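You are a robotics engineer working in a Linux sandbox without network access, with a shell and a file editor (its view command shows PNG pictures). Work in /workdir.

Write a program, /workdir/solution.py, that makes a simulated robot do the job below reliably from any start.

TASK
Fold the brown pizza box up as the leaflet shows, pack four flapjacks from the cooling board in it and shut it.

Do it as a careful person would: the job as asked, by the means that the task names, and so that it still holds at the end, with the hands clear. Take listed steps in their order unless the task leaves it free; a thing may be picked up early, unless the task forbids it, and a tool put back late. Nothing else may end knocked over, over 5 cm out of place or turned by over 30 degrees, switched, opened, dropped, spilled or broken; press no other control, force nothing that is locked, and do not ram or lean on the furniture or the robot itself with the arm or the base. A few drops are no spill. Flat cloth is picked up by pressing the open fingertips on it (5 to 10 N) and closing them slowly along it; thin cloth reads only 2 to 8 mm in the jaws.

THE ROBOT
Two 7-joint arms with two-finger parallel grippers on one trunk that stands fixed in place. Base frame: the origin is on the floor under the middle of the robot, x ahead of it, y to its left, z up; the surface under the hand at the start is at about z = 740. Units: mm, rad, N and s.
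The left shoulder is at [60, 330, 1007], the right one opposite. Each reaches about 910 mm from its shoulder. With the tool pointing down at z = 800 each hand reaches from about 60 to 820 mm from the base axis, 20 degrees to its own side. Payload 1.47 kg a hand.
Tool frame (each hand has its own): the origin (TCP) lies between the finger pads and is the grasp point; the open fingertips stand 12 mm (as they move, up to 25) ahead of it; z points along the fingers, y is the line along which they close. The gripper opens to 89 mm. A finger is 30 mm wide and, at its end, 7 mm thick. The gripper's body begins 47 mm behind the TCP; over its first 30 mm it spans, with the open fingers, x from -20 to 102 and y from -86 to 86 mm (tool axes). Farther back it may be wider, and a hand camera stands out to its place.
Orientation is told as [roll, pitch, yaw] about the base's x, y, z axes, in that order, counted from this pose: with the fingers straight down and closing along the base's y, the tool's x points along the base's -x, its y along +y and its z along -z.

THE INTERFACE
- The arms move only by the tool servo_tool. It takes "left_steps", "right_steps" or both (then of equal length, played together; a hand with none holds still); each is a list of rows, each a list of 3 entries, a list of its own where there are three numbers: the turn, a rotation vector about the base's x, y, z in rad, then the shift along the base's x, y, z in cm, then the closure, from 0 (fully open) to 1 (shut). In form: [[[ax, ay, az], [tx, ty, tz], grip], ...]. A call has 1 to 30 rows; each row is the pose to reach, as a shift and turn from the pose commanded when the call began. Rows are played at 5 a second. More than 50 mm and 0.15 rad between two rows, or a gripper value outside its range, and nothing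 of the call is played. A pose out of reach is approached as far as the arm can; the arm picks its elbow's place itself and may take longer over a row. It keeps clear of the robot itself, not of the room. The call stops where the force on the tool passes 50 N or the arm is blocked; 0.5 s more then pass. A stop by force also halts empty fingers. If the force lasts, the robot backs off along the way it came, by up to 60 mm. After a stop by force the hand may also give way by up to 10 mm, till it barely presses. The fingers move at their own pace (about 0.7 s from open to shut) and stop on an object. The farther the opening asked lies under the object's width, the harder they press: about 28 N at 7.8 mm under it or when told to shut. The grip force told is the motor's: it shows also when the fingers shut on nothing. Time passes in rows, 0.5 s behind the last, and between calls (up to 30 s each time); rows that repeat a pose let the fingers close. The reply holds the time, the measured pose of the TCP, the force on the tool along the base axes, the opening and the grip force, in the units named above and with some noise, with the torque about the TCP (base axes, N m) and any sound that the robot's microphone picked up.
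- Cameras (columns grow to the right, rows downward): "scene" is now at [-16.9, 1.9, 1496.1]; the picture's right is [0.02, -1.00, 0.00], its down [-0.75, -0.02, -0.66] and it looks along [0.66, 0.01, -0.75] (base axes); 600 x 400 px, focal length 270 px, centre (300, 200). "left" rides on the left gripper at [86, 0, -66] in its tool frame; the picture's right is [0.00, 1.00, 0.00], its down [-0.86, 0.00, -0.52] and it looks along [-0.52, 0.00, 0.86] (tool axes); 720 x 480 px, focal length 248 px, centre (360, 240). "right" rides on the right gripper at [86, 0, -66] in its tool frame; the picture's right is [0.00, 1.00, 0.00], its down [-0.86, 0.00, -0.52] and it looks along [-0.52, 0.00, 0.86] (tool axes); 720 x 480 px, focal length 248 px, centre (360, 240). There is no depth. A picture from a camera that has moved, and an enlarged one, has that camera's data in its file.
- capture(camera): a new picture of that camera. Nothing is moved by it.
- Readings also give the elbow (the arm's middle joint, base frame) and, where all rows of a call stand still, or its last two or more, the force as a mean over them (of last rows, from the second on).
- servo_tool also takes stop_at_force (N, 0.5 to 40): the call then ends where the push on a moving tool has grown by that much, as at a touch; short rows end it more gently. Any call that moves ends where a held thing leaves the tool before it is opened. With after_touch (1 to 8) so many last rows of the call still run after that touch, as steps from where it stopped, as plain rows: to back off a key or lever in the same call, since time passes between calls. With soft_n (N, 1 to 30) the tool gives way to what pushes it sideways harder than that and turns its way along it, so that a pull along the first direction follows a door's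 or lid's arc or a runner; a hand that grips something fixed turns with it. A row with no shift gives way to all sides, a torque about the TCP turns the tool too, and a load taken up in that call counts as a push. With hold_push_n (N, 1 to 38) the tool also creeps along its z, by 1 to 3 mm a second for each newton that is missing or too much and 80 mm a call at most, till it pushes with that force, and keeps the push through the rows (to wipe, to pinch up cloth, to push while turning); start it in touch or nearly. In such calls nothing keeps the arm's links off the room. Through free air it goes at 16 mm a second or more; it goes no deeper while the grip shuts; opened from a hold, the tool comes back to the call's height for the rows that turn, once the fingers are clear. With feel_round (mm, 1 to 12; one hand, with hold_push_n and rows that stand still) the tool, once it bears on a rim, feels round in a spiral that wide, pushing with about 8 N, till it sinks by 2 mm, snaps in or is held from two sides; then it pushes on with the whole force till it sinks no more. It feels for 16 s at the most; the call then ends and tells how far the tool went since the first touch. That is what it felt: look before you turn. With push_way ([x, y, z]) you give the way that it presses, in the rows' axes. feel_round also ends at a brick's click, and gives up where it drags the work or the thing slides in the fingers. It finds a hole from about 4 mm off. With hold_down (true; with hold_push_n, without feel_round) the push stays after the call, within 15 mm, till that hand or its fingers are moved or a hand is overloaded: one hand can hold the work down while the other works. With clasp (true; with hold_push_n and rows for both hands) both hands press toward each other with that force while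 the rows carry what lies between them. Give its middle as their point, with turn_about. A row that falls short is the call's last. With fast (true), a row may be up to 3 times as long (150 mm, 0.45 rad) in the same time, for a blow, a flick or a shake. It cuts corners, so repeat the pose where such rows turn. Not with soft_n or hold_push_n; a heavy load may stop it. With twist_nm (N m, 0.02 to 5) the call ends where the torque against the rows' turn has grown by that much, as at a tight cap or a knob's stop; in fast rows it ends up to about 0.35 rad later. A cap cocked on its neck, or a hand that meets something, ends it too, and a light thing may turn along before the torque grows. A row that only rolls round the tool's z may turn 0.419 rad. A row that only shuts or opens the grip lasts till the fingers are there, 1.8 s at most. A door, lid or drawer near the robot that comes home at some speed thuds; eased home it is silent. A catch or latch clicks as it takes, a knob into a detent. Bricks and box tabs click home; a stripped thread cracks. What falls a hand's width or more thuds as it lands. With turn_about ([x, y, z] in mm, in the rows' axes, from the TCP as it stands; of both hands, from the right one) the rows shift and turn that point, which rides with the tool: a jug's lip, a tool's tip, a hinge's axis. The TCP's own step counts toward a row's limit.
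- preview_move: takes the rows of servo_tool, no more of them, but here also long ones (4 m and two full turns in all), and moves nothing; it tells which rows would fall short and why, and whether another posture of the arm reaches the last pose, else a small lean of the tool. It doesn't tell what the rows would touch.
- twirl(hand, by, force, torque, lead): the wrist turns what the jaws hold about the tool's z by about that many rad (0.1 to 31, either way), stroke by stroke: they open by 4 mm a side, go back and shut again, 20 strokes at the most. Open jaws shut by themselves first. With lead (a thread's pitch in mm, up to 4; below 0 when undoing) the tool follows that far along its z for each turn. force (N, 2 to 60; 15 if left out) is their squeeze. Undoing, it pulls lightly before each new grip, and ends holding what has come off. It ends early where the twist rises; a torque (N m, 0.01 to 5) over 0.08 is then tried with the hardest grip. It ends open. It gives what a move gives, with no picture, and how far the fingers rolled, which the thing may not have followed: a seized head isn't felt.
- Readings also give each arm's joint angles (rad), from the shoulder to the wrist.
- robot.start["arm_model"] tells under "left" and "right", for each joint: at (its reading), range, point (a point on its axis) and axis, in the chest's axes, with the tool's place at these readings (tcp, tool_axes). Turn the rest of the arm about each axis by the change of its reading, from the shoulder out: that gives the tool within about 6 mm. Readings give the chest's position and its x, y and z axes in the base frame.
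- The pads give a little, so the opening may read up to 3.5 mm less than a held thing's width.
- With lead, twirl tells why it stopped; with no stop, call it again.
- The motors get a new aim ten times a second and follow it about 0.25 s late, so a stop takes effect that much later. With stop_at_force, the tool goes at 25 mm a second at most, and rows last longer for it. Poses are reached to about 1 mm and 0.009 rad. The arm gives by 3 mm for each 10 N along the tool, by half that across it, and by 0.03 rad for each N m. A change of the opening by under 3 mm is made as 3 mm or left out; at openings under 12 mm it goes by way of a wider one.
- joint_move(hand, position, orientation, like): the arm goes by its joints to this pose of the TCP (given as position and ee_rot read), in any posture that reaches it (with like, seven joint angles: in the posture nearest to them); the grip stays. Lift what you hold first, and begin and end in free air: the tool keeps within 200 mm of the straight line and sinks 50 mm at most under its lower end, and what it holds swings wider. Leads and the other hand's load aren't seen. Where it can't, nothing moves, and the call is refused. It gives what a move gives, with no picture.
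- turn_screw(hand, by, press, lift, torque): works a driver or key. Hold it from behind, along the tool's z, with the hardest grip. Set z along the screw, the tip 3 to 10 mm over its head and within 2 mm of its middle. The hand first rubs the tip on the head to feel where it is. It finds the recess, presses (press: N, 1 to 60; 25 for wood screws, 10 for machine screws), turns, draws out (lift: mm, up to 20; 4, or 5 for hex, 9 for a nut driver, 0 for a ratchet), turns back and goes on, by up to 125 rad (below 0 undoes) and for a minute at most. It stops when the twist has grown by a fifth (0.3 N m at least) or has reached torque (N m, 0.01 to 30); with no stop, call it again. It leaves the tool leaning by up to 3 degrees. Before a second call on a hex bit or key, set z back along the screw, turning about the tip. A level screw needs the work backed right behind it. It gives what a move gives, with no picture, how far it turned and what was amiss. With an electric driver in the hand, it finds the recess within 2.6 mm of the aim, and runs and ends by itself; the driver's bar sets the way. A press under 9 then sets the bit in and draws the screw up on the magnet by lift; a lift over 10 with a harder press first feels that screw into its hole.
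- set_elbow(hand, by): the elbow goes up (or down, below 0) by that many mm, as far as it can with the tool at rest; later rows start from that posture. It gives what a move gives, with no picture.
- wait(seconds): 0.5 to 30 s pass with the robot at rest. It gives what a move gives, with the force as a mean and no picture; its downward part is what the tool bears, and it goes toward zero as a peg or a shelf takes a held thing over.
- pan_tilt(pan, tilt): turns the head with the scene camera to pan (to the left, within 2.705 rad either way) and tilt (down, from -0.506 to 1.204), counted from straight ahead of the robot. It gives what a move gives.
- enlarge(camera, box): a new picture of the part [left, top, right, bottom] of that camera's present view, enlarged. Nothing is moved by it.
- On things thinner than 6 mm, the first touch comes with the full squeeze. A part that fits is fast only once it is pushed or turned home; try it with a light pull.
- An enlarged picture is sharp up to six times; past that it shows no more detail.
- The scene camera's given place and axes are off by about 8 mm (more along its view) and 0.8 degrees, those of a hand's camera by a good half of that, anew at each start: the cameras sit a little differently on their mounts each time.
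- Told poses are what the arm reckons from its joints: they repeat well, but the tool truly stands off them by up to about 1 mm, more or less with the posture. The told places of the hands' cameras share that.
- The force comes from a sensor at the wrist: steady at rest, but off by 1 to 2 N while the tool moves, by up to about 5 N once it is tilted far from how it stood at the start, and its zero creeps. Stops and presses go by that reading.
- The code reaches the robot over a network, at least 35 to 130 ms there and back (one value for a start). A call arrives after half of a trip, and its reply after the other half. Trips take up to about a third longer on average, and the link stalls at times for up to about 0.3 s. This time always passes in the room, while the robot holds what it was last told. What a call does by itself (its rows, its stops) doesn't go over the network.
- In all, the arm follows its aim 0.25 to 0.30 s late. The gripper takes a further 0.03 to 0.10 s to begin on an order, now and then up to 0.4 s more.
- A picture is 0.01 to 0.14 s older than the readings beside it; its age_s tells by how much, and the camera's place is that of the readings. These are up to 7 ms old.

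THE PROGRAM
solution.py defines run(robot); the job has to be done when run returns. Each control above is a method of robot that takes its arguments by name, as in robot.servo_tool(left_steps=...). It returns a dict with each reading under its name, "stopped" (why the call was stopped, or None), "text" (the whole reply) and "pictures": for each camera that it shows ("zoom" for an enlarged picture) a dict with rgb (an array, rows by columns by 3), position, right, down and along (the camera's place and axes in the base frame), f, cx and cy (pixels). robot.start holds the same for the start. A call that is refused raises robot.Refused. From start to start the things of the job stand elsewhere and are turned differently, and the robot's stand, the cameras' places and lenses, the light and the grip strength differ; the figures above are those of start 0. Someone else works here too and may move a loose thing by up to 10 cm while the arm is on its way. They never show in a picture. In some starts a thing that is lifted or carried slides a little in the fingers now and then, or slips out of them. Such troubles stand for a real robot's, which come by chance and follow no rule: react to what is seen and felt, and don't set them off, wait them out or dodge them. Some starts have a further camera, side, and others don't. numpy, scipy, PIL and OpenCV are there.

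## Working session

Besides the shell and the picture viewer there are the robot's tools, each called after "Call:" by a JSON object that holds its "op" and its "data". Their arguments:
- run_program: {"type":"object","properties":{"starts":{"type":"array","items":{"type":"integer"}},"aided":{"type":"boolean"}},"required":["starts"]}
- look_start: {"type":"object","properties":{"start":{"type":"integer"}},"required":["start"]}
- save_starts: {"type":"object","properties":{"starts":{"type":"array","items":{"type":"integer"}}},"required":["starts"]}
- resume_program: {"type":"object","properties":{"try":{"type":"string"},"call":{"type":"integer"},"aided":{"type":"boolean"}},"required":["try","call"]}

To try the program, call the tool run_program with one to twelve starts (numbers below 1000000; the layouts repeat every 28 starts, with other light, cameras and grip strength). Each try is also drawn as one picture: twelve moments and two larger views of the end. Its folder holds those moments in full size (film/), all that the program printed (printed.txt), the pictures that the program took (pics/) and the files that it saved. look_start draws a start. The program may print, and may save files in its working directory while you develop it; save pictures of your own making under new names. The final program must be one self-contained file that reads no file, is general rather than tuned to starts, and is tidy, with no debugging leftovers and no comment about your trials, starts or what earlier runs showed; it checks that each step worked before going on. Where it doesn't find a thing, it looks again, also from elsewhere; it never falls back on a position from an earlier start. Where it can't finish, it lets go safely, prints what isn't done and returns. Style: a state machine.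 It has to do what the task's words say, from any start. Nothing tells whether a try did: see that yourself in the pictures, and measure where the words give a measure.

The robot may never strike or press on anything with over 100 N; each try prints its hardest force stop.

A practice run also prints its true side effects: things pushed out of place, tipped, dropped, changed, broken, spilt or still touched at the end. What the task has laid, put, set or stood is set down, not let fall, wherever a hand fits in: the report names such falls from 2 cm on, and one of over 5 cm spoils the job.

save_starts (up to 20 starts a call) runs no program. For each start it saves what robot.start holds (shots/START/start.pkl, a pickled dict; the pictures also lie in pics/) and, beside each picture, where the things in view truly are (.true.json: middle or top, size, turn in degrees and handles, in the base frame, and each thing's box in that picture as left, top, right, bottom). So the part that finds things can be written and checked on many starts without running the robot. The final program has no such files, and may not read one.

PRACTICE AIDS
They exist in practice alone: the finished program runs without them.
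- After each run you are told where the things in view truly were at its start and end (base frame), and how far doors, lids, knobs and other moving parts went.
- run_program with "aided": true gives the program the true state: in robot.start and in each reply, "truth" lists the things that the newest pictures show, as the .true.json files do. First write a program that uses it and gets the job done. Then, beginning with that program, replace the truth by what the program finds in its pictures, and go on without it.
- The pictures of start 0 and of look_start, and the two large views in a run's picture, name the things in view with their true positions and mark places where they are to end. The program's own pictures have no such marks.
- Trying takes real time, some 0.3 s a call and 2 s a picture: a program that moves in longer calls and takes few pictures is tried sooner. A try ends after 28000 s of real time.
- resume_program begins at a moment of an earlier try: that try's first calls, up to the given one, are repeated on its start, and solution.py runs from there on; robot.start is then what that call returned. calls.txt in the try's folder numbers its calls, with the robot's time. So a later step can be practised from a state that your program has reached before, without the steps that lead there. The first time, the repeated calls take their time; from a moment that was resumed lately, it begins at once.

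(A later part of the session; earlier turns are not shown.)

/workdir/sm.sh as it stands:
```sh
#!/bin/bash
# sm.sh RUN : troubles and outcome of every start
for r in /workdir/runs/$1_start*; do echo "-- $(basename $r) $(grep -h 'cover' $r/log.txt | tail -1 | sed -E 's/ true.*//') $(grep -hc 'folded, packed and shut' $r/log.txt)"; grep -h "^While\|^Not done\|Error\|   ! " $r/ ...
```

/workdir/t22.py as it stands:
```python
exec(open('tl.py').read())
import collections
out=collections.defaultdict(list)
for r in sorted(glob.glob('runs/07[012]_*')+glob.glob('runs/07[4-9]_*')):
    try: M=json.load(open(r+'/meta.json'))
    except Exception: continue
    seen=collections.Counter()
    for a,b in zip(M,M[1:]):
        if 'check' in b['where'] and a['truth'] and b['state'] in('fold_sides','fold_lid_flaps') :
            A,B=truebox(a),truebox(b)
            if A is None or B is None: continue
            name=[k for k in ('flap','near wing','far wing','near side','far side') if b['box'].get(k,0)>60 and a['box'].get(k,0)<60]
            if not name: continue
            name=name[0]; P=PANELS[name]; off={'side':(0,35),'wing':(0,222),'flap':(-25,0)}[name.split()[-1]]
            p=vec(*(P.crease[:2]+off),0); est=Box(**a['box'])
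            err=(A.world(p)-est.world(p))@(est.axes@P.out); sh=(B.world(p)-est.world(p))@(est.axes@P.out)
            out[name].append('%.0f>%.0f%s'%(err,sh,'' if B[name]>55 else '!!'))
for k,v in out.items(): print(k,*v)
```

Call:
{"op": "run_program", "data": {"starts": [101,109,110,48,112,114,116,117,118,120,121,124], "aided": true}}

```text
start 101: the program ran to its end; ended at 934 s after 611 calls; force stops 0; side effects: none; picture: runs/074_start101/film.png
truly, at the start (base frame, mm): brown pizza box middle [653.0, -151.0, 741.0], turned 6.0 degrees; flapjack middle [612.0, 266.0, 759.0], turned -100.0 degrees; brown pizza box inside top [653.0, -149.0, 743.0], turned 6.0 degrees; flapjack middle [763.0, 233.0, 759.0], turned -96.0 degrees; flapjack middle [692.0, 273.0, 759.0], turned -106.0 degrees; flapjack middle [843.0, 240.0, 759.0], turned -104.0 degrees; brown pizza box left back ear middle [538.0, -62.0, 741.0], turned to 0.0 degrees (shut 90.0, open 0.0); brown pizza box left lid wing middle [538.0, 38.0, 741.0], turned to 0.0 degrees (shut 90.0, open 0.0); brown pizza box left side middle [548.0, -161.0, 741.0], turned to -0.0 degrees (shut 90.0, open 0.0); brown pizza box back wall middle [643.0, -50.0, 741.0], turned to -0.0 degrees (shut 90.0, open 0.0); brown pizza box lid middle [633.0, 45.0, 741.0], turned to 0.0 degrees (shut 90.0, open 0.0); brown pizza box left front ear middle [558.0, -263.0, 741.0], turned to -0.0 degrees (shut 90.0, open 0.0); brown pizza box lid flap middle [624.0, 135.0, 741.0], turned to 0.0 degrees (shut 90.0, open 0.0); brown pizza box front wall middle [663.0, -251.0, 741.0], turned to -0.0 degrees (shut 90.0, open 0.0); brown pizza box right back ear middle [748.0, -40.0, 741.0], turned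 to 0.0 degrees (shut 90.0, open 0.0); brown pizza box right lid wing middle [728.0, 57.0, 741.0], turned to 0.0 degrees (shut 90.0, open 0.0)
truly, at the end (base frame, mm): brown pizza box middle [555.0, -57.0, 741.0], turned 177.0 degrees; brown pizza box inside top [555.0, -59.0, 743.0], turned 177.0 degrees
truly, parts that move: brown pizza box left back ear turns from 90 (shut) to 0 (open) degrees: 0 at the start, -26.1 to 161.9 on the way, 89.6 at the end; brown pizza box left lid wing turns from 90 (shut) to 0 (open) degrees: 0 at the start, -0.1 to 163.1 on the way, 97.1 at the end; brown pizza box left side turns from 90 (shut) to 0 (open) degrees: -0 at the start, -0 to 145.5 on the way, 89.5 at the end; brown pizza box back wall turns from 90 (shut) to 0 (open) degrees: -0 at the start, -0.4 to 90.5 on the way, 87.6 at the end; brown pizza box lid turns from 90 (shut) to 0 (open) degrees: 0 at the start, -3.8 to 94.2 on the way, 94.2 at the end; brown pizza box left front ear turns from 90 (shut) to 0 (open) degrees: -0 at the start, -26.1 to 146.6 on the way, 89.6 at the end; brown pizza box lid flap turns from 90 (shut) to 0 (open) degrees: 0 at the start, 0 to 115 on the way, 85.6 at the end; brown pizza box front wall turns from 90 (shut) to 0 (open) degrees: -0 at the start, -0 to 92.7 on the way, 89.4 at the end

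start 109: the program ran to its end; ended at 727 s after 433 calls; force stops 0; side effects: none; picture: runs/074_start109/film.png
truly, at the start (base frame, mm): brown pizza box middle [577.0, -100.0, 741.0], turned 159.0 degrees; flapjack middle [571.0, 300.0, 759.0], turned 87.0 degrees; brown pizza box inside top [576.0, -101.0, 743.0], turned 159.0 degrees; flapjack middle [491.0, 289.0, 759.0], turned 79.0 degrees; flapjack middle [643.0, 264.0, 759.0], turned 77.0 degrees; flapjack middle [723.0, 275.0, 759.0], turned 83.0 degrees; cooling board middle [607.0, 282.0, 745.0], turned 81.0 degrees; brown pizza box right side middle [478.0, -61.0, 741.0], turned to -0.0 degrees (shut 90.0, open 0.0); brown pizza box right back ear middle [442.0, -155.0, 741.0], turned to 0.0 degrees (shut 90.0, open 0.0); brown pizza box right front ear middle [516.0, 34.0, 741.0], turned to -0.0 degrees (shut 90.0, open 0.0); brown pizza box right lid wing middle [415.0, -251.0, 741.0], turned to 0.0 degrees (shut 90.0, open 0.0); brown pizza box back wall middle [540.0, -194.0, 741.0], turned to -0.0 degrees (shut 90.0, open 0.0); brown pizza box front wall middle [613.0, -6.0, 741.0], turned to -0.0 degrees (shut 90.0, open 0.0); brown pizza box wall top middle [623.0, 20.0, 741.0], turned to -0.0 degrees (shut 90.0, open 0.0); brown pizza box lid middle [505.0, -283.0, 741.0], turned to 0.0 degrees (shut 90.0, open 0.0); brown pizza box inner wall middle [633.0, 45.0, 741.0], turned to 0.0 degrees (shut 90.0, open 0.0)
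truly, at the end (base frame, mm): brown pizza box middle [524.0, -47.0, 741.0], turned -179.0 degrees; brown pizza box inside top [524.0, -49.0, 743.0], turned -179.0 degrees; cooling board middle [607.0, 282.0, 745.0], turned 81.0 degrees
truly, parts that move: brown pizza box right side turns from 90 (shut) to 0 (open) degrees: -0 at the start, -0 to 147.5 on the way, 89.6 at the end; brown pizza box right back ear turns from 90 (shut) to 0 (open) degrees: 0 at the start, -31.2 to 161.1 on the way, 91.1 at the end; brown pizza box right front ear turns from 90 (shut) to 0 (open) degrees: -0 at the start, -31.3 to 143.3 on the way, 89.6 at the end; brown pizza box right lid wing turns from 90 (shut) to 0 (open) degrees: 0 at the start, 0 to 162.8 on the way, 96.7 at the end; brown pizza box back wall turns from 90 (shut) to 0 (open) degrees: -0 at the start, -1.1 to 90.6 on the way, 87.6 at the end; brown pizza box front wall turns from 90 (shut) to 0 (open) degrees: -0 at the start, -0 to 91.9 on the way, 89.4 at the end; brown pizza box wall top turns from 90 (shut) to 0 (open) degrees: -0 at the start, -0.1 to 87.8 on the way, 83.4 at the end; brown pizza box lid turns from 90 (shut) to 0 (open) degrees: 0 at the start, -3.7 to 94.2 on the way, 94.2 at the end

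start 110: the program ran to its end; ended at 757 s after 430 calls; force stops 0; side effects: none; picture: runs/074_start110/film.png
truly, at the start (base frame, mm): brown pizza box middle [531.0, -179.0, 741.0], turned -139.0 degrees; flapjack middle [401.0, 276.0, 759.0], turned 40.0 degrees; brown pizza box inside top [532.0, -180.0, 743.0], turned -139.0 degrees; flapjack middle [571.0, 118.0, 759.0], turned 44.0 degrees; flapjack middle [502.0, 160.0, 759.0], turned 37.0 degrees; flapjack middle [470.0, 234.0, 759.0], turned 47.0 degrees; brown pizza box right front ear middle [384.0, -170.0, 741.0], turned to -0.0 degrees (shut 90.0, open 0.0); brown pizza box front wall middle [465.0, -102.0, 741.0], turned to -0.0 degrees (shut 90.0, open 0.0); brown pizza box right side middle [451.0, -248.0, 741.0], turned to -0.0 degrees (shut 90.0, open 0.0); brown pizza box wall top middle [447.0, -82.0, 741.0], turned to -0.0 degrees (shut 90.0, open 0.0); brown pizza box inner wall middle [429.0, -61.0, 741.0], turned to 0.0 degrees (shut 90.0, open 0.0); cooling board middle [486.0, 197.0, 745.0], turned 41.0 degrees; brown pizza box right back ear middle [517.0, -323.0, 741.0], turned to 0.0 degrees (shut 90.0, open 0.0); brown pizza box left front ear middle [544.0, -32.0, 741.0], turned to -0.0 degrees (shut 90.0, open 0.0); brown pizza box back wall middle [597.0, -255.0, 741.0], turned to -0.0 degrees (shut 90.0, open 0.0); brown pizza box left side middle [611.0, -109.0, 741.0], turned to -0.0 degrees (shut 90.0, open 0.0)
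truly, at the end (base frame, mm): brown pizza box middle [502.0, -63.0, 741.0], turned 179.0 degrees; flapjack middle [530.0, -96.0, 752.0], turned 89.0 degrees; brown pizza box inside top [502.0, -64.0, 743.0], turned 179.0 degrees; flapjack middle [470.0, -95.0, 752.0], turned 89.0 degrees; flapjack middle [531.0, -37.0, 752.0], turned 89.0 degrees; flapjack middle [471.0, -35.0, 752.0], turned 89.0 degrees; cooling board middle [486.0, 197.0, 745.0], turned 41.0 degrees; brown pizza box right back ear middle [446.0, -135.0, 766.0], turned to 91.5 degrees (shut 90.0, open 0.0)
truly, parts that move: brown pizza box right front ear turns from 90 (shut) to 0 (open) degrees: -0 at the start, -22.7 to 145.4 on the way, 89.6 at the end; brown pizza box front wall turns from 90 (shut) to 0 (open) degrees: -0 at the start, -0 to 92.2 on the way, 89.5 at the end; brown pizza box right side turns from 90 (shut) to 0 (open) degrees: -0 at the start, -0 to 144.2 on the way, 89.6 at the end; brown pizza box wall top turns from 90 (shut) to 0 (open) degrees: -0 at the start, -0.1 to 87.5 on the way, 82.4 at the end; brown pizza box inner wall turns from 90 (shut) to 0 (open) degrees: 0 at the start, 0 to 111.8 on the way, 96.6 at the end; brown pizza box right back ear turns from 90 (shut) to 0 (open) degrees: 0 at the start, -22.7 to 160.3 on the way, 91.5 at the end; brown pizza box left front ear turns from 90 (shut) to 0 (open) degrees: -0 at the start, -28 to 143.4 on the way, 89.6 at the end; brown pizza box back wall turns from 90 (shut) to 0 (open) degrees: -0 at the start, -0.4 to 90.6 on the way, 87.6 at the end

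start 48: the program ran to its end; ended at 804 s after 456 calls; force stops 0; side effects: none; picture: runs/074_start48/film.png
truly, at the start (base frame, mm): brown pizza box middle [647.0, -210.0, 741.0], turned 131.0 degrees; flapjack middle [686.0, 288.0, 759.0], turned 148.0 degrees; brown pizza box inside top [646.0, -211.0, 743.0], turned 131.0 degrees; flapjack middle [574.0, 85.0, 759.0], turned 144.0 degrees; flapjack middle [662.0, 211.0, 759.0], turned 141.0 degrees; flapjack middle [598.0, 162.0, 759.0], turned 151.0 degrees; brown pizza box right back ear middle [502.0, -197.0, 741.0], turned to 0.0 degrees (shut 90.0, open 0.0); brown pizza box right side middle [577.0, -130.0, 741.0], turned to 0.0 degrees (shut 90.0, open 0.0); brown pizza box right lid wing middle [435.0, -270.0, 741.0], turned to 0.0 degrees (shut 90.0, open 0.0); brown pizza box back wall middle [572.0, -276.0, 741.0], turned to -0.0 degrees (shut 90.0, open 0.0); brown pizza box lid middle [500.0, -339.0, 741.0], turned to 0.0 degrees (shut 90.0, open 0.0); brown pizza box right front ear middle [654.0, -63.0, 741.0], turned to -0.0 degrees (shut 90.0, open 0.0); brown pizza box lid flap middle [432.0, -400.0, 741.0], turned to 0.0 degrees (shut 90.0, open 0.0); cooling board middle [630.0, 187.0, 745.0], turned 145.0 degrees; brown pizza box front wall middle [723.0, -143.0, 741.0], turned to -0.0 degrees (shut 90.0, open 0.0); brown pizza box left back ear middle [642.0, -355.0, 741.0], turned to 0.0 degrees (shut 90.0, open 0.0)
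truly, at the end (base frame, mm): brown pizza box middle [513.0, -57.0, 741.0], turned -179.0 degrees; brown pizza box inside top [513.0, -59.0, 743.0], turned -179.0 degrees; brown pizza box right back ear middle [460.0, -130.0, 766.0], turned to 91.3 degrees (shut 90.0, open 0.0)
truly, parts that move: brown pizza box right back ear turns from 90 (shut) to 0 (open) degrees: 0 at the start, -40.4 to 162.7 on the way, 91.3 at the end; brown pizza box right side turns from 90 (shut) to 0 (open) degrees: 0 at the start, 0 to 149.6 on the way, 89.6 at the end; brown pizza box right lid wing turns from 90 (shut) to 0 (open) degrees: 0 at the start, 0 to 165.6 on the way, 98.8 at the end; brown pizza box back wall turns from 90 (shut) to 0 (open) degrees: -0 at the start, -0.9 to 90.7 on the way, 87.6 at the end; brown pizza box lid turns from 90 (shut) to 0 (open) degrees: 0 at the start, -3.3 to 93.3 on the way, 93.3 at the end; brown pizza box right front ear turns from 90 (shut) to 0 (open) degrees: -0 at the start, -40.5 to 146.2 on the way, 89.6 at the end; brown pizza box lid flap turns from 90 (shut) to 0 (open) degrees: 0 at the start, 0 to 123.3 on the way, 86.5 at the end; brown pizza box front wall turns from 90 (shut) to 0 (open) degrees: -0 at the start, -0 to 91.5 on the way, 89.4 at the end

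start 112: the program ran to its end; ended at 837 s after 542 calls; force stops 0; side effects: none; picture: runs/074_start112/film.png
truly, at the start (base frame, mm): brown pizza box middle [599.0, -243.0, 741.0], turned 6.0 degrees; flapjack middle [563.0, 287.0, 759.0], turned -95.0 degrees; brown pizza box inside top [598.0, -241.0, 743.0], turned 6.0 degrees; flapjack middle [717.0, 285.0, 759.0], turned -92.0 degrees; flapjack middle [485.0, 264.0, 759.0], turned -88.0 degrees; flapjack middle [639.0, 262.0, 759.0], turned -85.0 degrees; cooling board middle [601.0, 275.0, 745.0], turned -91.0 degrees; brown pizza box left back ear middle [483.0, -155.0, 741.0], turned to 0.0 degrees (shut 90.0, open 0.0); brown pizza box left side middle [493.0, -255.0, 741.0], turned to -0.0 degrees (shut 90.0, open 0.0); brown pizza box left lid wing middle [482.0, -55.0, 741.0], turned to 0.0 degrees (shut 90.0, open 0.0); brown pizza box back wall middle [588.0, -143.0, 741.0], turned to -0.0 degrees (shut 90.0, open 0.0); brown pizza box lid middle [577.0, -48.0, 741.0], turned to 0.0 degrees (shut 90.0, open 0.0); brown pizza box left front ear middle [505.0, -356.0, 741.0], turned to -0.0 degrees (shut 90.0, open 0.0); brown pizza box lid flap middle [567.0, 42.0, 741.0], turned to 0.0 degrees (shut 90.0, open 0.0); brown pizza box front wall middle [610.0, -343.0, 741.0], turned to -0.0 degrees (shut 90.0, open 0.0); brown pizza box right back ear middle [692.0, -132.0, 741.0], turned to 0.0 degrees (shut 90.0, open 0.0)
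truly, at the end (base frame, mm): brown pizza box middle [527.0, -65.0, 741.0], turned 180.0 degrees; brown pizza box inside top [527.0, -67.0, 743.0], turned 180.0 degrees; cooling board middle [601.0, 275.0, 745.0], turned -91.0 degrees; brown pizza box right back ear middle [472.0, -138.0, 766.0], turned to 91.0 degrees (shut 90.0, open 0.0)
truly, parts that move: brown pizza box left back ear turns from 90 (shut) to 0 (open) degrees: 0 at the start, -30.8 to 158.8 on the way, 90.9 at the end; brown pizza box left side turns from 90 (shut) to 0 (open) degrees: -0 at the start, -0 to 147.4 on the way, 89.5 at the end; brown pizza box left lid wing turns from 90 (shut) to 0 (open) degrees: 0 at the start, 0 to 164.2 on the way, 97.8 at the end; brown pizza box back wall turns from 90 (shut) to 0 (open) degrees: -0 at the start, -1.2 to 90.6 on the way, 87.6 at the end; brown pizza box lid turns from 90 (shut) to 0 (open) degrees: 0 at the start, -2.7 to 93 on the way, 93 at the end; brown pizza box left front ear turns from 90 (shut) to 0 (open) degrees: -0 at the start, -30.9 to 145.8 on the way, 89.6 at the end; brown pizza box lid flap turns from 90 (shut) to 0 (open) degrees: 0 at the start, 0 to 121 on the way, 86.7 at the end; brown pizza box front wall turns from 90 (shut) to 0 (open) degrees: -0 at the start, -0 to 91.7 on the way, 89.4 at the end

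start 114: the program ran to its end; ended at 699 s after 398 calls; force stops 0; side effects: none; picture: runs/074_start114/film.png
truly, at the start (base frame, mm): brown pizza box middle [482.0, -66.0, 741.0], turned -179.0 degrees; flapjack middle [516.0, 267.0, 759.0], turned 104.0 degrees; brown pizza box inside top [482.0, -67.0, 743.0], turned -179.0 degrees; flapjack middle [596.0, 254.0, 759.0], turned 94.0 degrees; flapjack middle [443.0, 232.0, 759.0], turned 97.0 degrees; flapjack middle [668.0, 289.0, 759.0], turned 101.0 degrees; brown pizza box back wall middle [483.0, -166.0, 741.0], turned to -0.0 degrees (shut 90.0, open 0.0); brown pizza box right side middle [376.0, -67.0, 741.0], turned to -0.0 degrees (shut 90.0, open 0.0); brown pizza box right back ear middle [377.0, -167.0, 741.0], turned to 0.0 degrees (shut 90.0, open 0.0); cooling board middle [556.0, 260.0, 745.0], turned 98.0 degrees; brown pizza box front wall middle [481.0, 35.0, 741.0], turned to -0.0 degrees (shut 90.0, open 0.0); brown pizza box left side middle [587.0, -65.0, 741.0], turned to -0.0 degrees (shut 90.0, open 0.0); brown pizza box left back ear middle [588.0, -165.0, 741.0], turned to 0.0 degrees (shut 90.0, open 0.0); brown pizza box right front ear middle [375.0, 36.0, 741.0], turned to -0.0 degrees (shut 90.0, open 0.0); brown pizza box lid middle [484.0, -262.0, 741.0], turned to 0.0 degrees (shut 90.0, open 0.0); brown pizza box wall top middle [480.0, 63.0, 741.0], turned to -0.0 degrees (shut 90.0, open 0.0)
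truly, at the end (base frame, mm): brown pizza box middle [520.0, -69.0, 741.0], turned 179.0 degrees; flapjack middle [550.0, -102.0, 752.0], turned 90.0 degrees; brown pizza box inside top [520.0, -70.0, 743.0], turned 179.0 degrees; flapjack middle [489.0, -101.0, 752.0], turned 88.0 degrees; flapjack middle [490.0, -42.0, 752.0], turned 89.0 degrees; cooling board middle [556.0, 260.0, 745.0], turned 98.0 degrees; brown pizza box right back ear middle [464.0, -140.0, 766.0], turned to 91.0 degrees (shut 90.0, open 0.0)
truly, parts that move: brown pizza box back wall turns from 90 (shut) to 0 (open) degrees: -0 at the start, -1.2 to 90.6 on the way, 87.6 at the end; brown pizza box right side turns from 90 (shut) to 0 (open) degrees: -0 at the start, -0 to 146.7 on the way, 89.5 at the end; brown pizza box right back ear turns from 90 (shut) to 0 (open) degrees: 0 at the start, -27.9 to 159.8 on the way, 91 at the end; brown pizza box front wall turns from 90 (shut) to 0 (open) degrees: -0 at the start, -0 to 91.7 on the way, 89.4 at the end; brown pizza box left side turns from 90 (shut) to 0 (open) degrees: -0 at the start, -0 to 146.5 on the way, 89.5 at the end; brown pizza box left back ear turns from 90 (shut) to 0 (open) degrees: 0 at the start, -27.9 to 160.8 on the way, 91 at the end; brown pizza box right front ear turns from 90 (shut) to 0 (open) degrees: -0 at the start, -27.9 to 146.5 on the way, 89.6 at the end; brown pizza box lid turns from 90 (shut) to 0 (open) degrees: 0 at the start, -3.7 to 93.3 on the way, 93.3 at the end

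start 116: the program ran to its end; ended at 920 s after 550 calls; force stops 0; side effects: none; picture: runs/074_start116/film.png
truly, at the start (base frame, mm): brown pizza box middle [646.0, -124.0, 741.0], turned 140.0 degrees; flapjack middle [572.0, 156.0, 759.0], turned -98.0 degrees; brown pizza box inside top [645.0, -125.0, 743.0], turned 140.0 degrees; flapjack middle [726.0, 146.0, 759.0], turned -95.0 degrees; flapjack middle [494.0, 137.0, 759.0], turned -91.0 degrees; flapjack middle [648.0, 127.0, 759.0], turned -88.0 degrees; brown pizza box back wall middle [582.0, -202.0, 741.0], turned to -0.0 degrees (shut 90.0, open 0.0); brown pizza box lid middle [521.0, -276.0, 741.0], turned to 0.0 degrees (shut 90.0, open 0.0); brown pizza box left back ear middle [664.0, -269.0, 741.0], turned to 0.0 degrees (shut 90.0, open 0.0); brown pizza box right back ear middle [501.0, -134.0, 741.0], turned to 0.0 degrees (shut 90.0, open 0.0); brown pizza box left lid wing middle [593.0, -339.0, 741.0], turned to 0.0 degrees (shut 90.0, open 0.0); brown pizza box left side middle [728.0, -191.0, 741.0], turned to -0.0 degrees (shut 90.0, open 0.0); brown pizza box right lid wing middle [446.0, -217.0, 741.0], turned to 0.0 degrees (shut 90.0, open 0.0); brown pizza box right side middle [565.0, -57.0, 741.0], turned to -0.0 degrees (shut 90.0, open 0.0); brown pizza box lid flap middle [464.0, -346.0, 741.0], turned to 0.0 degrees (shut 90.0, open 0.0); brown pizza box front wall middle [710.0, -46.0, 741.0], turned to -0.0 degrees (shut 90.0, open 0.0)
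truly, at the end (base frame, mm): brown pizza box middle [507.0, -56.0, 741.0], turned -180.0 degrees; brown pizza box inside top [507.0, -57.0, 743.0], turned -180.0 degrees
truly, parts that move: brown pizza box back wall turns from 90 (shut) to 0 (open) degrees: -0 at the start, -1.1 to 90.6 on the way, 87.6 at the end; brown pizza box lid turns from 90 (shut) to 0 (open) degrees: 0 at the start, -3.8 to 93.5 on the way, 93.5 at the end; brown pizza box left back ear turns from 90 (shut) to 0 (open) degrees: 0 at the start, -27.9 to 160.9 on the way, 91 at the end; brown pizza box right back ear turns from 90 (shut) to 0 (open) degrees: 0 at the start, -27.9 to 160.2 on the way, 91.1 at the end; brown pizza box left lid wing turns from 90 (shut) to 0 (open) degrees: 0 at the start, 0 to 162.8 on the way, 97.1 at the end; brown pizza box left side turns from 90 (shut) to 0 (open) degrees: -0 at the start, -0 to 146.5 on the way, 89.5 at the end; brown pizza box right lid wing turns from 90 (shut) to 0 (open) degrees: 0 at the start, 0 to 161.2 on the way, 96.1 at the end; brown pizza box right side turns from 90 (shut) to 0 (open) degrees: -0 at the start, -0.1 to 146.6 on the way, 89.5 at the end

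start 117: the program ran to its end; ended at 745 s after 443 calls; force stops 0; side effects: none; picture: runs/074_start117/film.png
truly, at the start (base frame, mm): brown pizza box middle [623.0, -276.0, 741.0], turned 158.0 degrees; flapjack middle [682.0, 68.0, 759.0], turned -30.0 degrees; brown pizza box inside top [622.0, -277.0, 743.0], turned 158.0 degrees; flapjack middle [785.0, 276.0, 759.0], turned -34.0 degrees; flapjack middle [703.0, 146.0, 759.0], turned -36.0 degrees; flapjack middle [764.0, 198.0, 759.0], turned -26.0 degrees; brown pizza box back wall middle [585.0, -369.0, 741.0], turned to -0.0 degrees (shut 90.0, open 0.0); brown pizza box right side middle [525.0, -235.0, 741.0], turned to 0.0 degrees (shut 90.0, open 0.0); brown pizza box right back ear middle [487.0, -328.0, 741.0], turned to 0.0 degrees (shut 90.0, open 0.0); brown pizza box left side middle [721.0, -316.0, 741.0], turned to -0.0 degrees (shut 90.0, open 0.0); brown pizza box front wall middle [661.0, -182.0, 741.0], turned to -0.0 degrees (shut 90.0, open 0.0); brown pizza box left back ear middle [682.0, -408.0, 741.0], turned to 0.0 degrees (shut 90.0, open 0.0); brown pizza box right front ear middle [564.0, -141.0, 741.0], turned to -0.0 degrees (shut 90.0, open 0.0); brown pizza box lid middle [548.0, -457.0, 741.0], turned to 0.0 degrees (shut 90.0, open 0.0); brown pizza box right lid wing middle [459.0, -424.0, 741.0], turned to 0.0 degrees (shut 90.0, open 0.0); brown pizza box wall top middle [672.0, -157.0, 741.0], turned to -0.0 degrees (shut 90.0, open 0.0)
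truly, at the end (base frame, mm): brown pizza box middle [559.0, -56.0, 741.0], turned -178.0 degrees; brown pizza box inside top [559.0, -57.0, 743.0], turned -178.0 degrees
truly, parts that move: brown pizza box back wall turns from 90 (shut) to 0 (open) degrees: -0 at the start, -0.3 to 90.6 on the way, 87.6 at the end; brown pizza box right side turns from 90 (shut) to 0 (open) degrees: 0 at the start, 0 to 148.1 on the way, 89.6 at the end; brown pizza box right back ear turns from 90 (shut) to 0 (open) degrees: 0 at the start, -34 to 162 on the way, 91.1 at the end; brown pizza box left side turns from 90 (shut) to 0 (open) degrees: -0 at the start, -0 to 146 on the way, 89.5 at the end; brown pizza box front wall turns from 90 (shut) to 0 (open) degrees: -0 at the start, -0 to 92 on the way, 89.4 at the end; brown pizza box left back ear turns from 90 (shut) to 0 (open) degrees: 0 at the start, -27.5 to 159.2 on the way, 91.2 at the end; brown pizza box right front ear turns from 90 (shut) to 0 (open) degrees: -0 at the start, -34.1 to 145.5 on the way, 89.6 at the end; brown pizza box lid turns from 90 (shut) to 0 (open) degrees: 0 at the start, -3.2 to 93.7 on the way, 93.7 at the end

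start 118: the program ran to its end; ended at 716 s after 410 calls; force stops 0; side effects: none; picture: runs/074_start118/film.png
truly, at the start (base frame, mm): brown pizza box middle [524.0, -147.0, 741.0], turned -168.0 degrees; flapjack middle [707.0, 121.0, 759.0], turned -85.0 degrees; brown pizza box inside top [524.0, -149.0, 743.0], turned -168.0 degrees; flapjack middle [553.0, 125.0, 759.0], turned -89.0 degrees; flapjack middle [630.0, 147.0, 759.0], turned -95.0 degrees; flapjack middle [784.0, 143.0, 759.0], turned -93.0 degrees; brown pizza box inner wall middle [493.0, 5.0, 741.0], turned to 0.0 degrees (shut 90.0, open 0.0); brown pizza box wall top middle [498.0, -21.0, 741.0], turned to -0.0 degrees (shut 90.0, open 0.0); brown pizza box right side middle [421.0, -168.0, 741.0], turned to -0.0 degrees (shut 90.0, open 0.0); brown pizza box right front ear middle [400.0, -68.0, 741.0], turned to -0.0 degrees (shut 90.0, open 0.0); brown pizza box front wall middle [504.0, -48.0, 741.0], turned to -0.0 degrees (shut 90.0, open 0.0); cooling board middle [668.0, 134.0, 745.0], turned -91.0 degrees; brown pizza box right back ear middle [441.0, -266.0, 741.0], turned to 0.0 degrees (shut 90.0, open 0.0); brown pizza box left front ear middle [607.0, -25.0, 741.0], turned to -0.0 degrees (shut 90.0, open 0.0); brown pizza box back wall middle [544.0, -246.0, 741.0], turned to -0.0 degrees (shut 90.0, open 0.0); brown pizza box right lid wing middle [471.0, -361.0, 741.0], turned to 0.0 degrees (shut 90.0, open 0.0)
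truly, at the end (base frame, mm): brown pizza box middle [525.0, -48.0, 741.0], turned 180.0 degrees; brown pizza box inside top [525.0, -50.0, 743.0], turned 180.0 degrees
truly, parts that move: brown pizza box inner wall turns from 90 (shut) to 0 (open) degrees: 0 at the start, 0 to 115 on the way, 97.6 at the end; brown pizza box wall top turns from 90 (shut) to 0 (open) degrees: -0 at the start, -0.1 to 86.9 on the way, 81.5 at the end; brown pizza box right side turns from 90 (shut) to 0 (open) degrees: -0 at the start, -0 to 146.6 on the way, 89.4 at the end; brown pizza box right front ear turns from 90 (shut) to 0 (open) degrees: -0 at the start, -27.9 to 144 on the way, 89.6 at the end; brown pizza box front wall turns from 90 (shut) to 0 (open) degrees: -0 at the start, -0 to 92.3 on the way, 89.5 at the end; brown pizza box right back ear turns from 90 (shut) to 0 (open) degrees: 0 at the start, -27.9 to 158.2 on the way, 89.9 at the end; brown pizza box left front ear turns from 90 (shut) to 0 (open) degrees: -0 at the start, -27.9 to 143.1 on the way, 89.6 at the end; brown pizza box back wall turns from 90 (shut) to 0 (open) degrees: -0 at the start, -0.7 to 90.6 on the way, 87.5 at the end

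start 120: the program ran to its end; ended at 708 s after 414 calls; force stops 0; side effects: none; picture: runs/074_start120/film.png
truly, at the start (base frame, mm): brown pizza box middle [567.0, -76.0, 741.0], turned 142.0 degrees; flapjack middle [707.0, 151.0, 759.0], turned -134.0 degrees; brown pizza box inside top [566.0, -78.0, 743.0], turned 142.0 degrees; flapjack middle [594.0, 255.0, 759.0], turned -136.0 degrees; flapjack middle [634.0, 185.0, 759.0], turned -126.0 degrees; flapjack middle [521.0, 289.0, 759.0], turned -130.0 degrees; brown pizza box right back ear middle [422.0, -92.0, 741.0], turned to 0.0 degrees (shut 90.0, open 0.0); brown pizza box back wall middle [505.0, -156.0, 741.0], turned to -0.0 degrees (shut 90.0, open 0.0); brown pizza box right lid wing middle [370.0, -176.0, 741.0], turned to 0.0 degrees (shut 90.0, open 0.0); brown pizza box right side middle [483.0, -12.0, 741.0], turned to -0.0 degrees (shut 90.0, open 0.0); brown pizza box lid middle [447.0, -232.0, 741.0], turned to 0.0 degrees (shut 90.0, open 0.0); brown pizza box left back ear middle [589.0, -220.0, 741.0], turned to 0.0 degrees (shut 90.0, open 0.0); brown pizza box left lid wing middle [521.0, -293.0, 741.0], turned to 0.0 degrees (shut 90.0, open 0.0); brown pizza box lid flap middle [391.0, -304.0, 741.0], turned to 0.0 degrees (shut 90.0, open 0.0); brown pizza box left side middle [650.0, -141.0, 741.0], turned to -0.0 degrees (shut 90.0, open 0.0); brown pizza box right front ear middle [545.0, 69.0, 741.0], turned to -0.0 degrees (shut 90.0, open 0.0)
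truly, at the end (base frame, mm): brown pizza box middle [513.0, -69.0, 741.0], turned 179.0 degrees; flapjack middle [545.0, -100.0, 752.0], turned -91.0 degrees; brown pizza box inside top [513.0, -70.0, 743.0], turned 179.0 degrees; flapjack middle [483.0, -101.0, 752.0], turned -91.0 degrees; flapjack middle [485.0, -41.0, 752.0], turned -92.0 degrees; brown pizza box right back ear middle [457.0, -140.0, 766.0], turned to 91.3 degrees (shut 90.0, open 0.0)
truly, parts that move: brown pizza box right back ear turns from 90 (shut) to 0 (open) degrees: 0 at the start, -27.9 to 160.3 on the way, 91.3 at the end; brown pizza box back wall turns from 90 (shut) to 0 (open) degrees: -0 at the start, -1 to 90.6 on the way, 87.6 at the end; brown pizza box right lid wing turns from 90 (shut) to 0 (open) degrees: 0 at the start, 0 to 162.4 on the way, 96.8 at the end; brown pizza box right side turns from 90 (shut) to 0 (open) degrees: -0 at the start, -0 to 146.7 on the way, 89.5 at the end; brown pizza box lid turns from 90 (shut) to 0 (open) degrees: 0 at the start, -3.8 to 93.4 on the way, 93.4 at the end; brown pizza box left back ear turns from 90 (shut) to 0 (open) degrees: 0 at the start, -26.8 to 160.5 on the way, 91.3 at the end; brown pizza box left lid wing turns from 90 (shut) to 0 (open) degrees: 0 at the start, 0 to 163 on the way, 96.9 at the end; brown pizza box lid flap turns from 90 (shut) to 0 (open) degrees: 0 at the start, 0 to 116.8 on the way, 86.3 at the end

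start 121: the program ran to its end; ended at 725 s after 421 calls; force stops 0; side effects: none; picture: runs/074_start121/film.png
truly, at the start (base frame, mm): brown pizza box middle [573.0, 17.0, 741.0], turned -173.0 degrees; flapjack middle [697.0, 242.0, 759.0], turned -115.0 degrees; brown pizza box inside top [573.0, 15.0, 743.0], turned -173.0 degrees; flapjack middle [775.0, 224.0, 759.0], turned -122.0 degrees; flapjack middle [643.0, 302.0, 759.0], turned -125.0 degrees; flapjack middle [565.0, 321.0, 759.0], turned -118.0 degrees; brown pizza box right back ear middle [481.0, -96.0, 741.0], turned to 0.0 degrees (shut 90.0, open 0.0); brown pizza box right side middle [468.0, 4.0, 741.0], turned to -0.0 degrees (shut 90.0, open 0.0); brown pizza box right lid wing middle [503.0, -193.0, 741.0], turned to 0.0 degrees (shut 90.0, open 0.0); brown pizza box back wall middle [585.0, -83.0, 741.0], turned to -0.0 degrees (shut 90.0, open 0.0); brown pizza box right front ear middle [455.0, 105.0, 741.0], turned to -0.0 degrees (shut 90.0, open 0.0); brown pizza box lid middle [597.0, -178.0, 741.0], turned to 0.0 degrees (shut 90.0, open 0.0); brown pizza box inner wall middle [554.0, 171.0, 741.0], turned to 0.0 degrees (shut 90.0, open 0.0); brown pizza box wall top middle [557.0, 144.0, 741.0], turned to -0.0 degrees (shut 90.0, open 0.0); brown pizza box front wall middle [560.0, 117.0, 741.0], turned to -0.0 degrees (shut 90.0, open 0.0); brown pizza box lid flap middle [608.0, -268.0, 741.0], turned to 0.0 degrees (shut 90.0, open 0.0)
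truly, at the end (base frame, mm): brown pizza box middle [506.0, -71.0, 741.0], turned -179.0 degrees; brown pizza box inside top [506.0, -72.0, 743.0], turned -179.0 degrees
truly, parts that move: brown pizza box right back ear turns from 90 (shut) to 0 (open) degrees: 0 at the start, -52.4 to 161.5 on the way, 90.8 at the end; brown pizza box right side turns from 90 (shut) to 0 (open) degrees: -0 at the start, -0 to 152.8 on the way, 90.5 at the end; brown pizza box right lid wing turns from 90 (shut) to 0 (open) degrees: 0 at the start, 0 to 162.7 on the way, 97 at the end; brown pizza box back wall turns from 90 (shut) to 0 (open) degrees: -0 at the start, -1 to 90.6 on the way, 87.5 at the end; brown pizza box right front ear turns from 90 (shut) to 0 (open) degrees: -0 at the start, -52.4 to 146.6 on the way, 89.6 at the end; brown pizza box lid turns from 90 (shut) to 0 (open) degrees: 0 at the start, -3.5 to 93.3 on the way, 93.3 at the end; brown pizza box inner wall turns from 90 (shut) to 0 (open) degrees: 0 at the start, 0 to 109.2 on the way, 91.7 at the end; brown pizza box wall top turns from 90 (shut) to 0 (open) degrees: -0 at the start, -0.1 to 97.4 on the way, 87.5 at the end

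start 124: the program ran to its end; ended at 829 s after 514 calls; force stops 0; side effects: none; picture: runs/074_start124/film.png
truly, at the start (base frame, mm): brown pizza box middle [549.0, -170.0, 741.0], turned 101.0 degrees; flapjack middle [576.0, 151.0, 759.0], turned 177.0 degrees; brown pizza box inside top [547.0, -170.0, 743.0], turned 101.0 degrees; flapjack middle [560.0, 383.0, 759.0], turned -179.0 degrees; flapjack middle [581.0, 305.0, 759.0], turned 174.0 degrees; flapjack middle [554.0, 229.0, 759.0], turned -176.0 degrees; brown pizza box back wall middle [450.0, -190.0, 741.0], turned to -0.0 degrees (shut 90.0, open 0.0); brown pizza box left side middle [570.0, -273.0, 741.0], turned to -0.0 degrees (shut 90.0, open 0.0); brown pizza box left back ear middle [471.0, -293.0, 741.0], turned to 0.0 degrees (shut 90.0, open 0.0); brown pizza box right side middle [528.0, -66.0, 741.0], turned to -0.0 degrees (shut 90.0, open 0.0); brown pizza box right back ear middle [430.0, -86.0, 741.0], turned to 0.0 degrees (shut 90.0, open 0.0); brown pizza box front wall middle [648.0, -150.0, 741.0], turned to -0.0 degrees (shut 90.0, open 0.0); cooling board middle [568.0, 268.0, 745.0], turned 178.0 degrees; brown pizza box lid middle [357.0, -208.0, 741.0], turned to -0.0 degrees (shut 90.0, open 0.0); brown pizza box wall top middle [675.0, -145.0, 741.0], turned to -0.0 degrees (shut 90.0, open 0.0); brown pizza box left front ear middle [670.0, -253.0, 741.0], turned to -0.0 degrees (shut 90.0, open 0.0)
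truly, at the end (base frame, mm): brown pizza box middle [509.0, -54.0, 741.0], turned -179.0 degrees; brown pizza box inside top [509.0, -55.0, 743.0], turned -179.0 degrees; cooling board middle [568.0, 268.0, 745.0], turned 178.0 degrees
truly, parts that move: brown pizza box back wall turns from 90 (shut) to 0 (open) degrees: -0 at the start, -0.2 to 90.6 on the way, 87.6 at the end; brown pizza box left side turns from 90 (shut) to 0 (open) degrees: -0 at the start, -0 to 144.8 on the way, 89.6 at the end; brown pizza box left back ear turns from 90 (shut) to 0 (open) degrees: 0 at the start, -24.1 to 162.4 on the way, 90.7 at the end; brown pizza box right side turns from 90 (shut) to 0 (open) degrees: -0 at the start, -0 to 147.5 on the way, 89.5 at the end; brown pizza box right back ear turns from 90 (shut) to 0 (open) degrees: 0 at the start, -31.4 to 158.5 on the way, 90.6 at the end; brown pizza box front wall turns from 90 (shut) to 0 (open) degrees: -0 at the start, -0 to 92.2 on the way, 89.4 at the end; brown pizza box lid turns from 90 (shut) to 0 (open) degrees: -0 at the start, -3.3 to 93.3 on the way, 93.3 at the end; brown pizza box wall top turns from 90 (shut) to 0 (open) degrees: -0 at the start, -0 to 90.5 on the way, 84.2 at the end
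```

```bash
cd /workdir; ./sm.sh 074; grep -h "rim " runs/074_*/log.txt | awk '{printf "%s ", $NF}'; echo; python3 t22.py | grep "near side" | tr ' ' '\n' | tail -14 | tr '\n' ' '
```

```text
-- 074_start101   cover 4.18 1
While packing the four flapjacks: the flapjack has slipped out.
-- 074_start109   cover 4.36 1
-- 074_start110   cover 4.21 1
-- 074_start112   cover 4.09 1
-- 074_start114   cover 4.30 1
-- 074_start116   cover 4.05 1
While raising the back wall and lid: the box is not where it was.
While folding the lid's wings and flap: the box is not where it was.
While folding the lid's wings and flap: the box is not where it was.
-- 074_start117   cover 4.24 1
-- 074_start118   cover 4.22 1
-- 074_start120   cover 4.24 1
-- 074_start121   cover 4.17 1
-- 074_start124   cover 4.15 1
While packing the four flapjacks: the flapjack has slipped out.
-- 074_start48   cover 4.18 1

-2>-7 -0>-6 -0>-5 -1>-4 -3>-7 -2>-6 -1>-4 -1>-4 -2>-6 -1>-6 0>-3 -1>-4 -0>-5 -2>-5 
```

```bash
cd /workdir && ls && cp -r src src_bak7 && grep -n "tuck_back_ears" -r src dev | head; grep -n "ear2\|rim " dev/*.py | head; ls runs | tail -15
```

```text
b.sh
col.py
dev
ed.py
ev.py
ev2.py
geom.py
last.sh
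lay.py
lg.sh
log.txt
mk.sh
mock.py
mont.py
ortho.py
ov.py
ov2.py
pics
pv.py
res.sh
runs
shots
sm.sh
solution.py
src
src_bak1
src_bak2
src_bak3
src_bak4
src_bak5
src_bak6
start0
summ.py
t1.py
t10.py
t11.py
t12.py
t13.py
t14.py
t15.py
t16.py
t17.py
t18.py
t19.py
t2.py
t20.py
t21.py
t22.py
t3.py
t4.py
t5.py
t6.py
t7.py
t8.py
t9.py
t_c.py
t_plan.py
t_search.py
tl.py
topd.py
topd2.py
trace.txt
src/e_job.py:427:    def tuck_back_ears(self):
src/e_job.py:447:            self.tuck_back_ears()
073_start109
073_start110
073_start111
074_start101
074_start109
074_start110
074_start112
074_start114
074_start116
074_start117
074_start118
074_start120
074_start121
074_start124
074_start48
```

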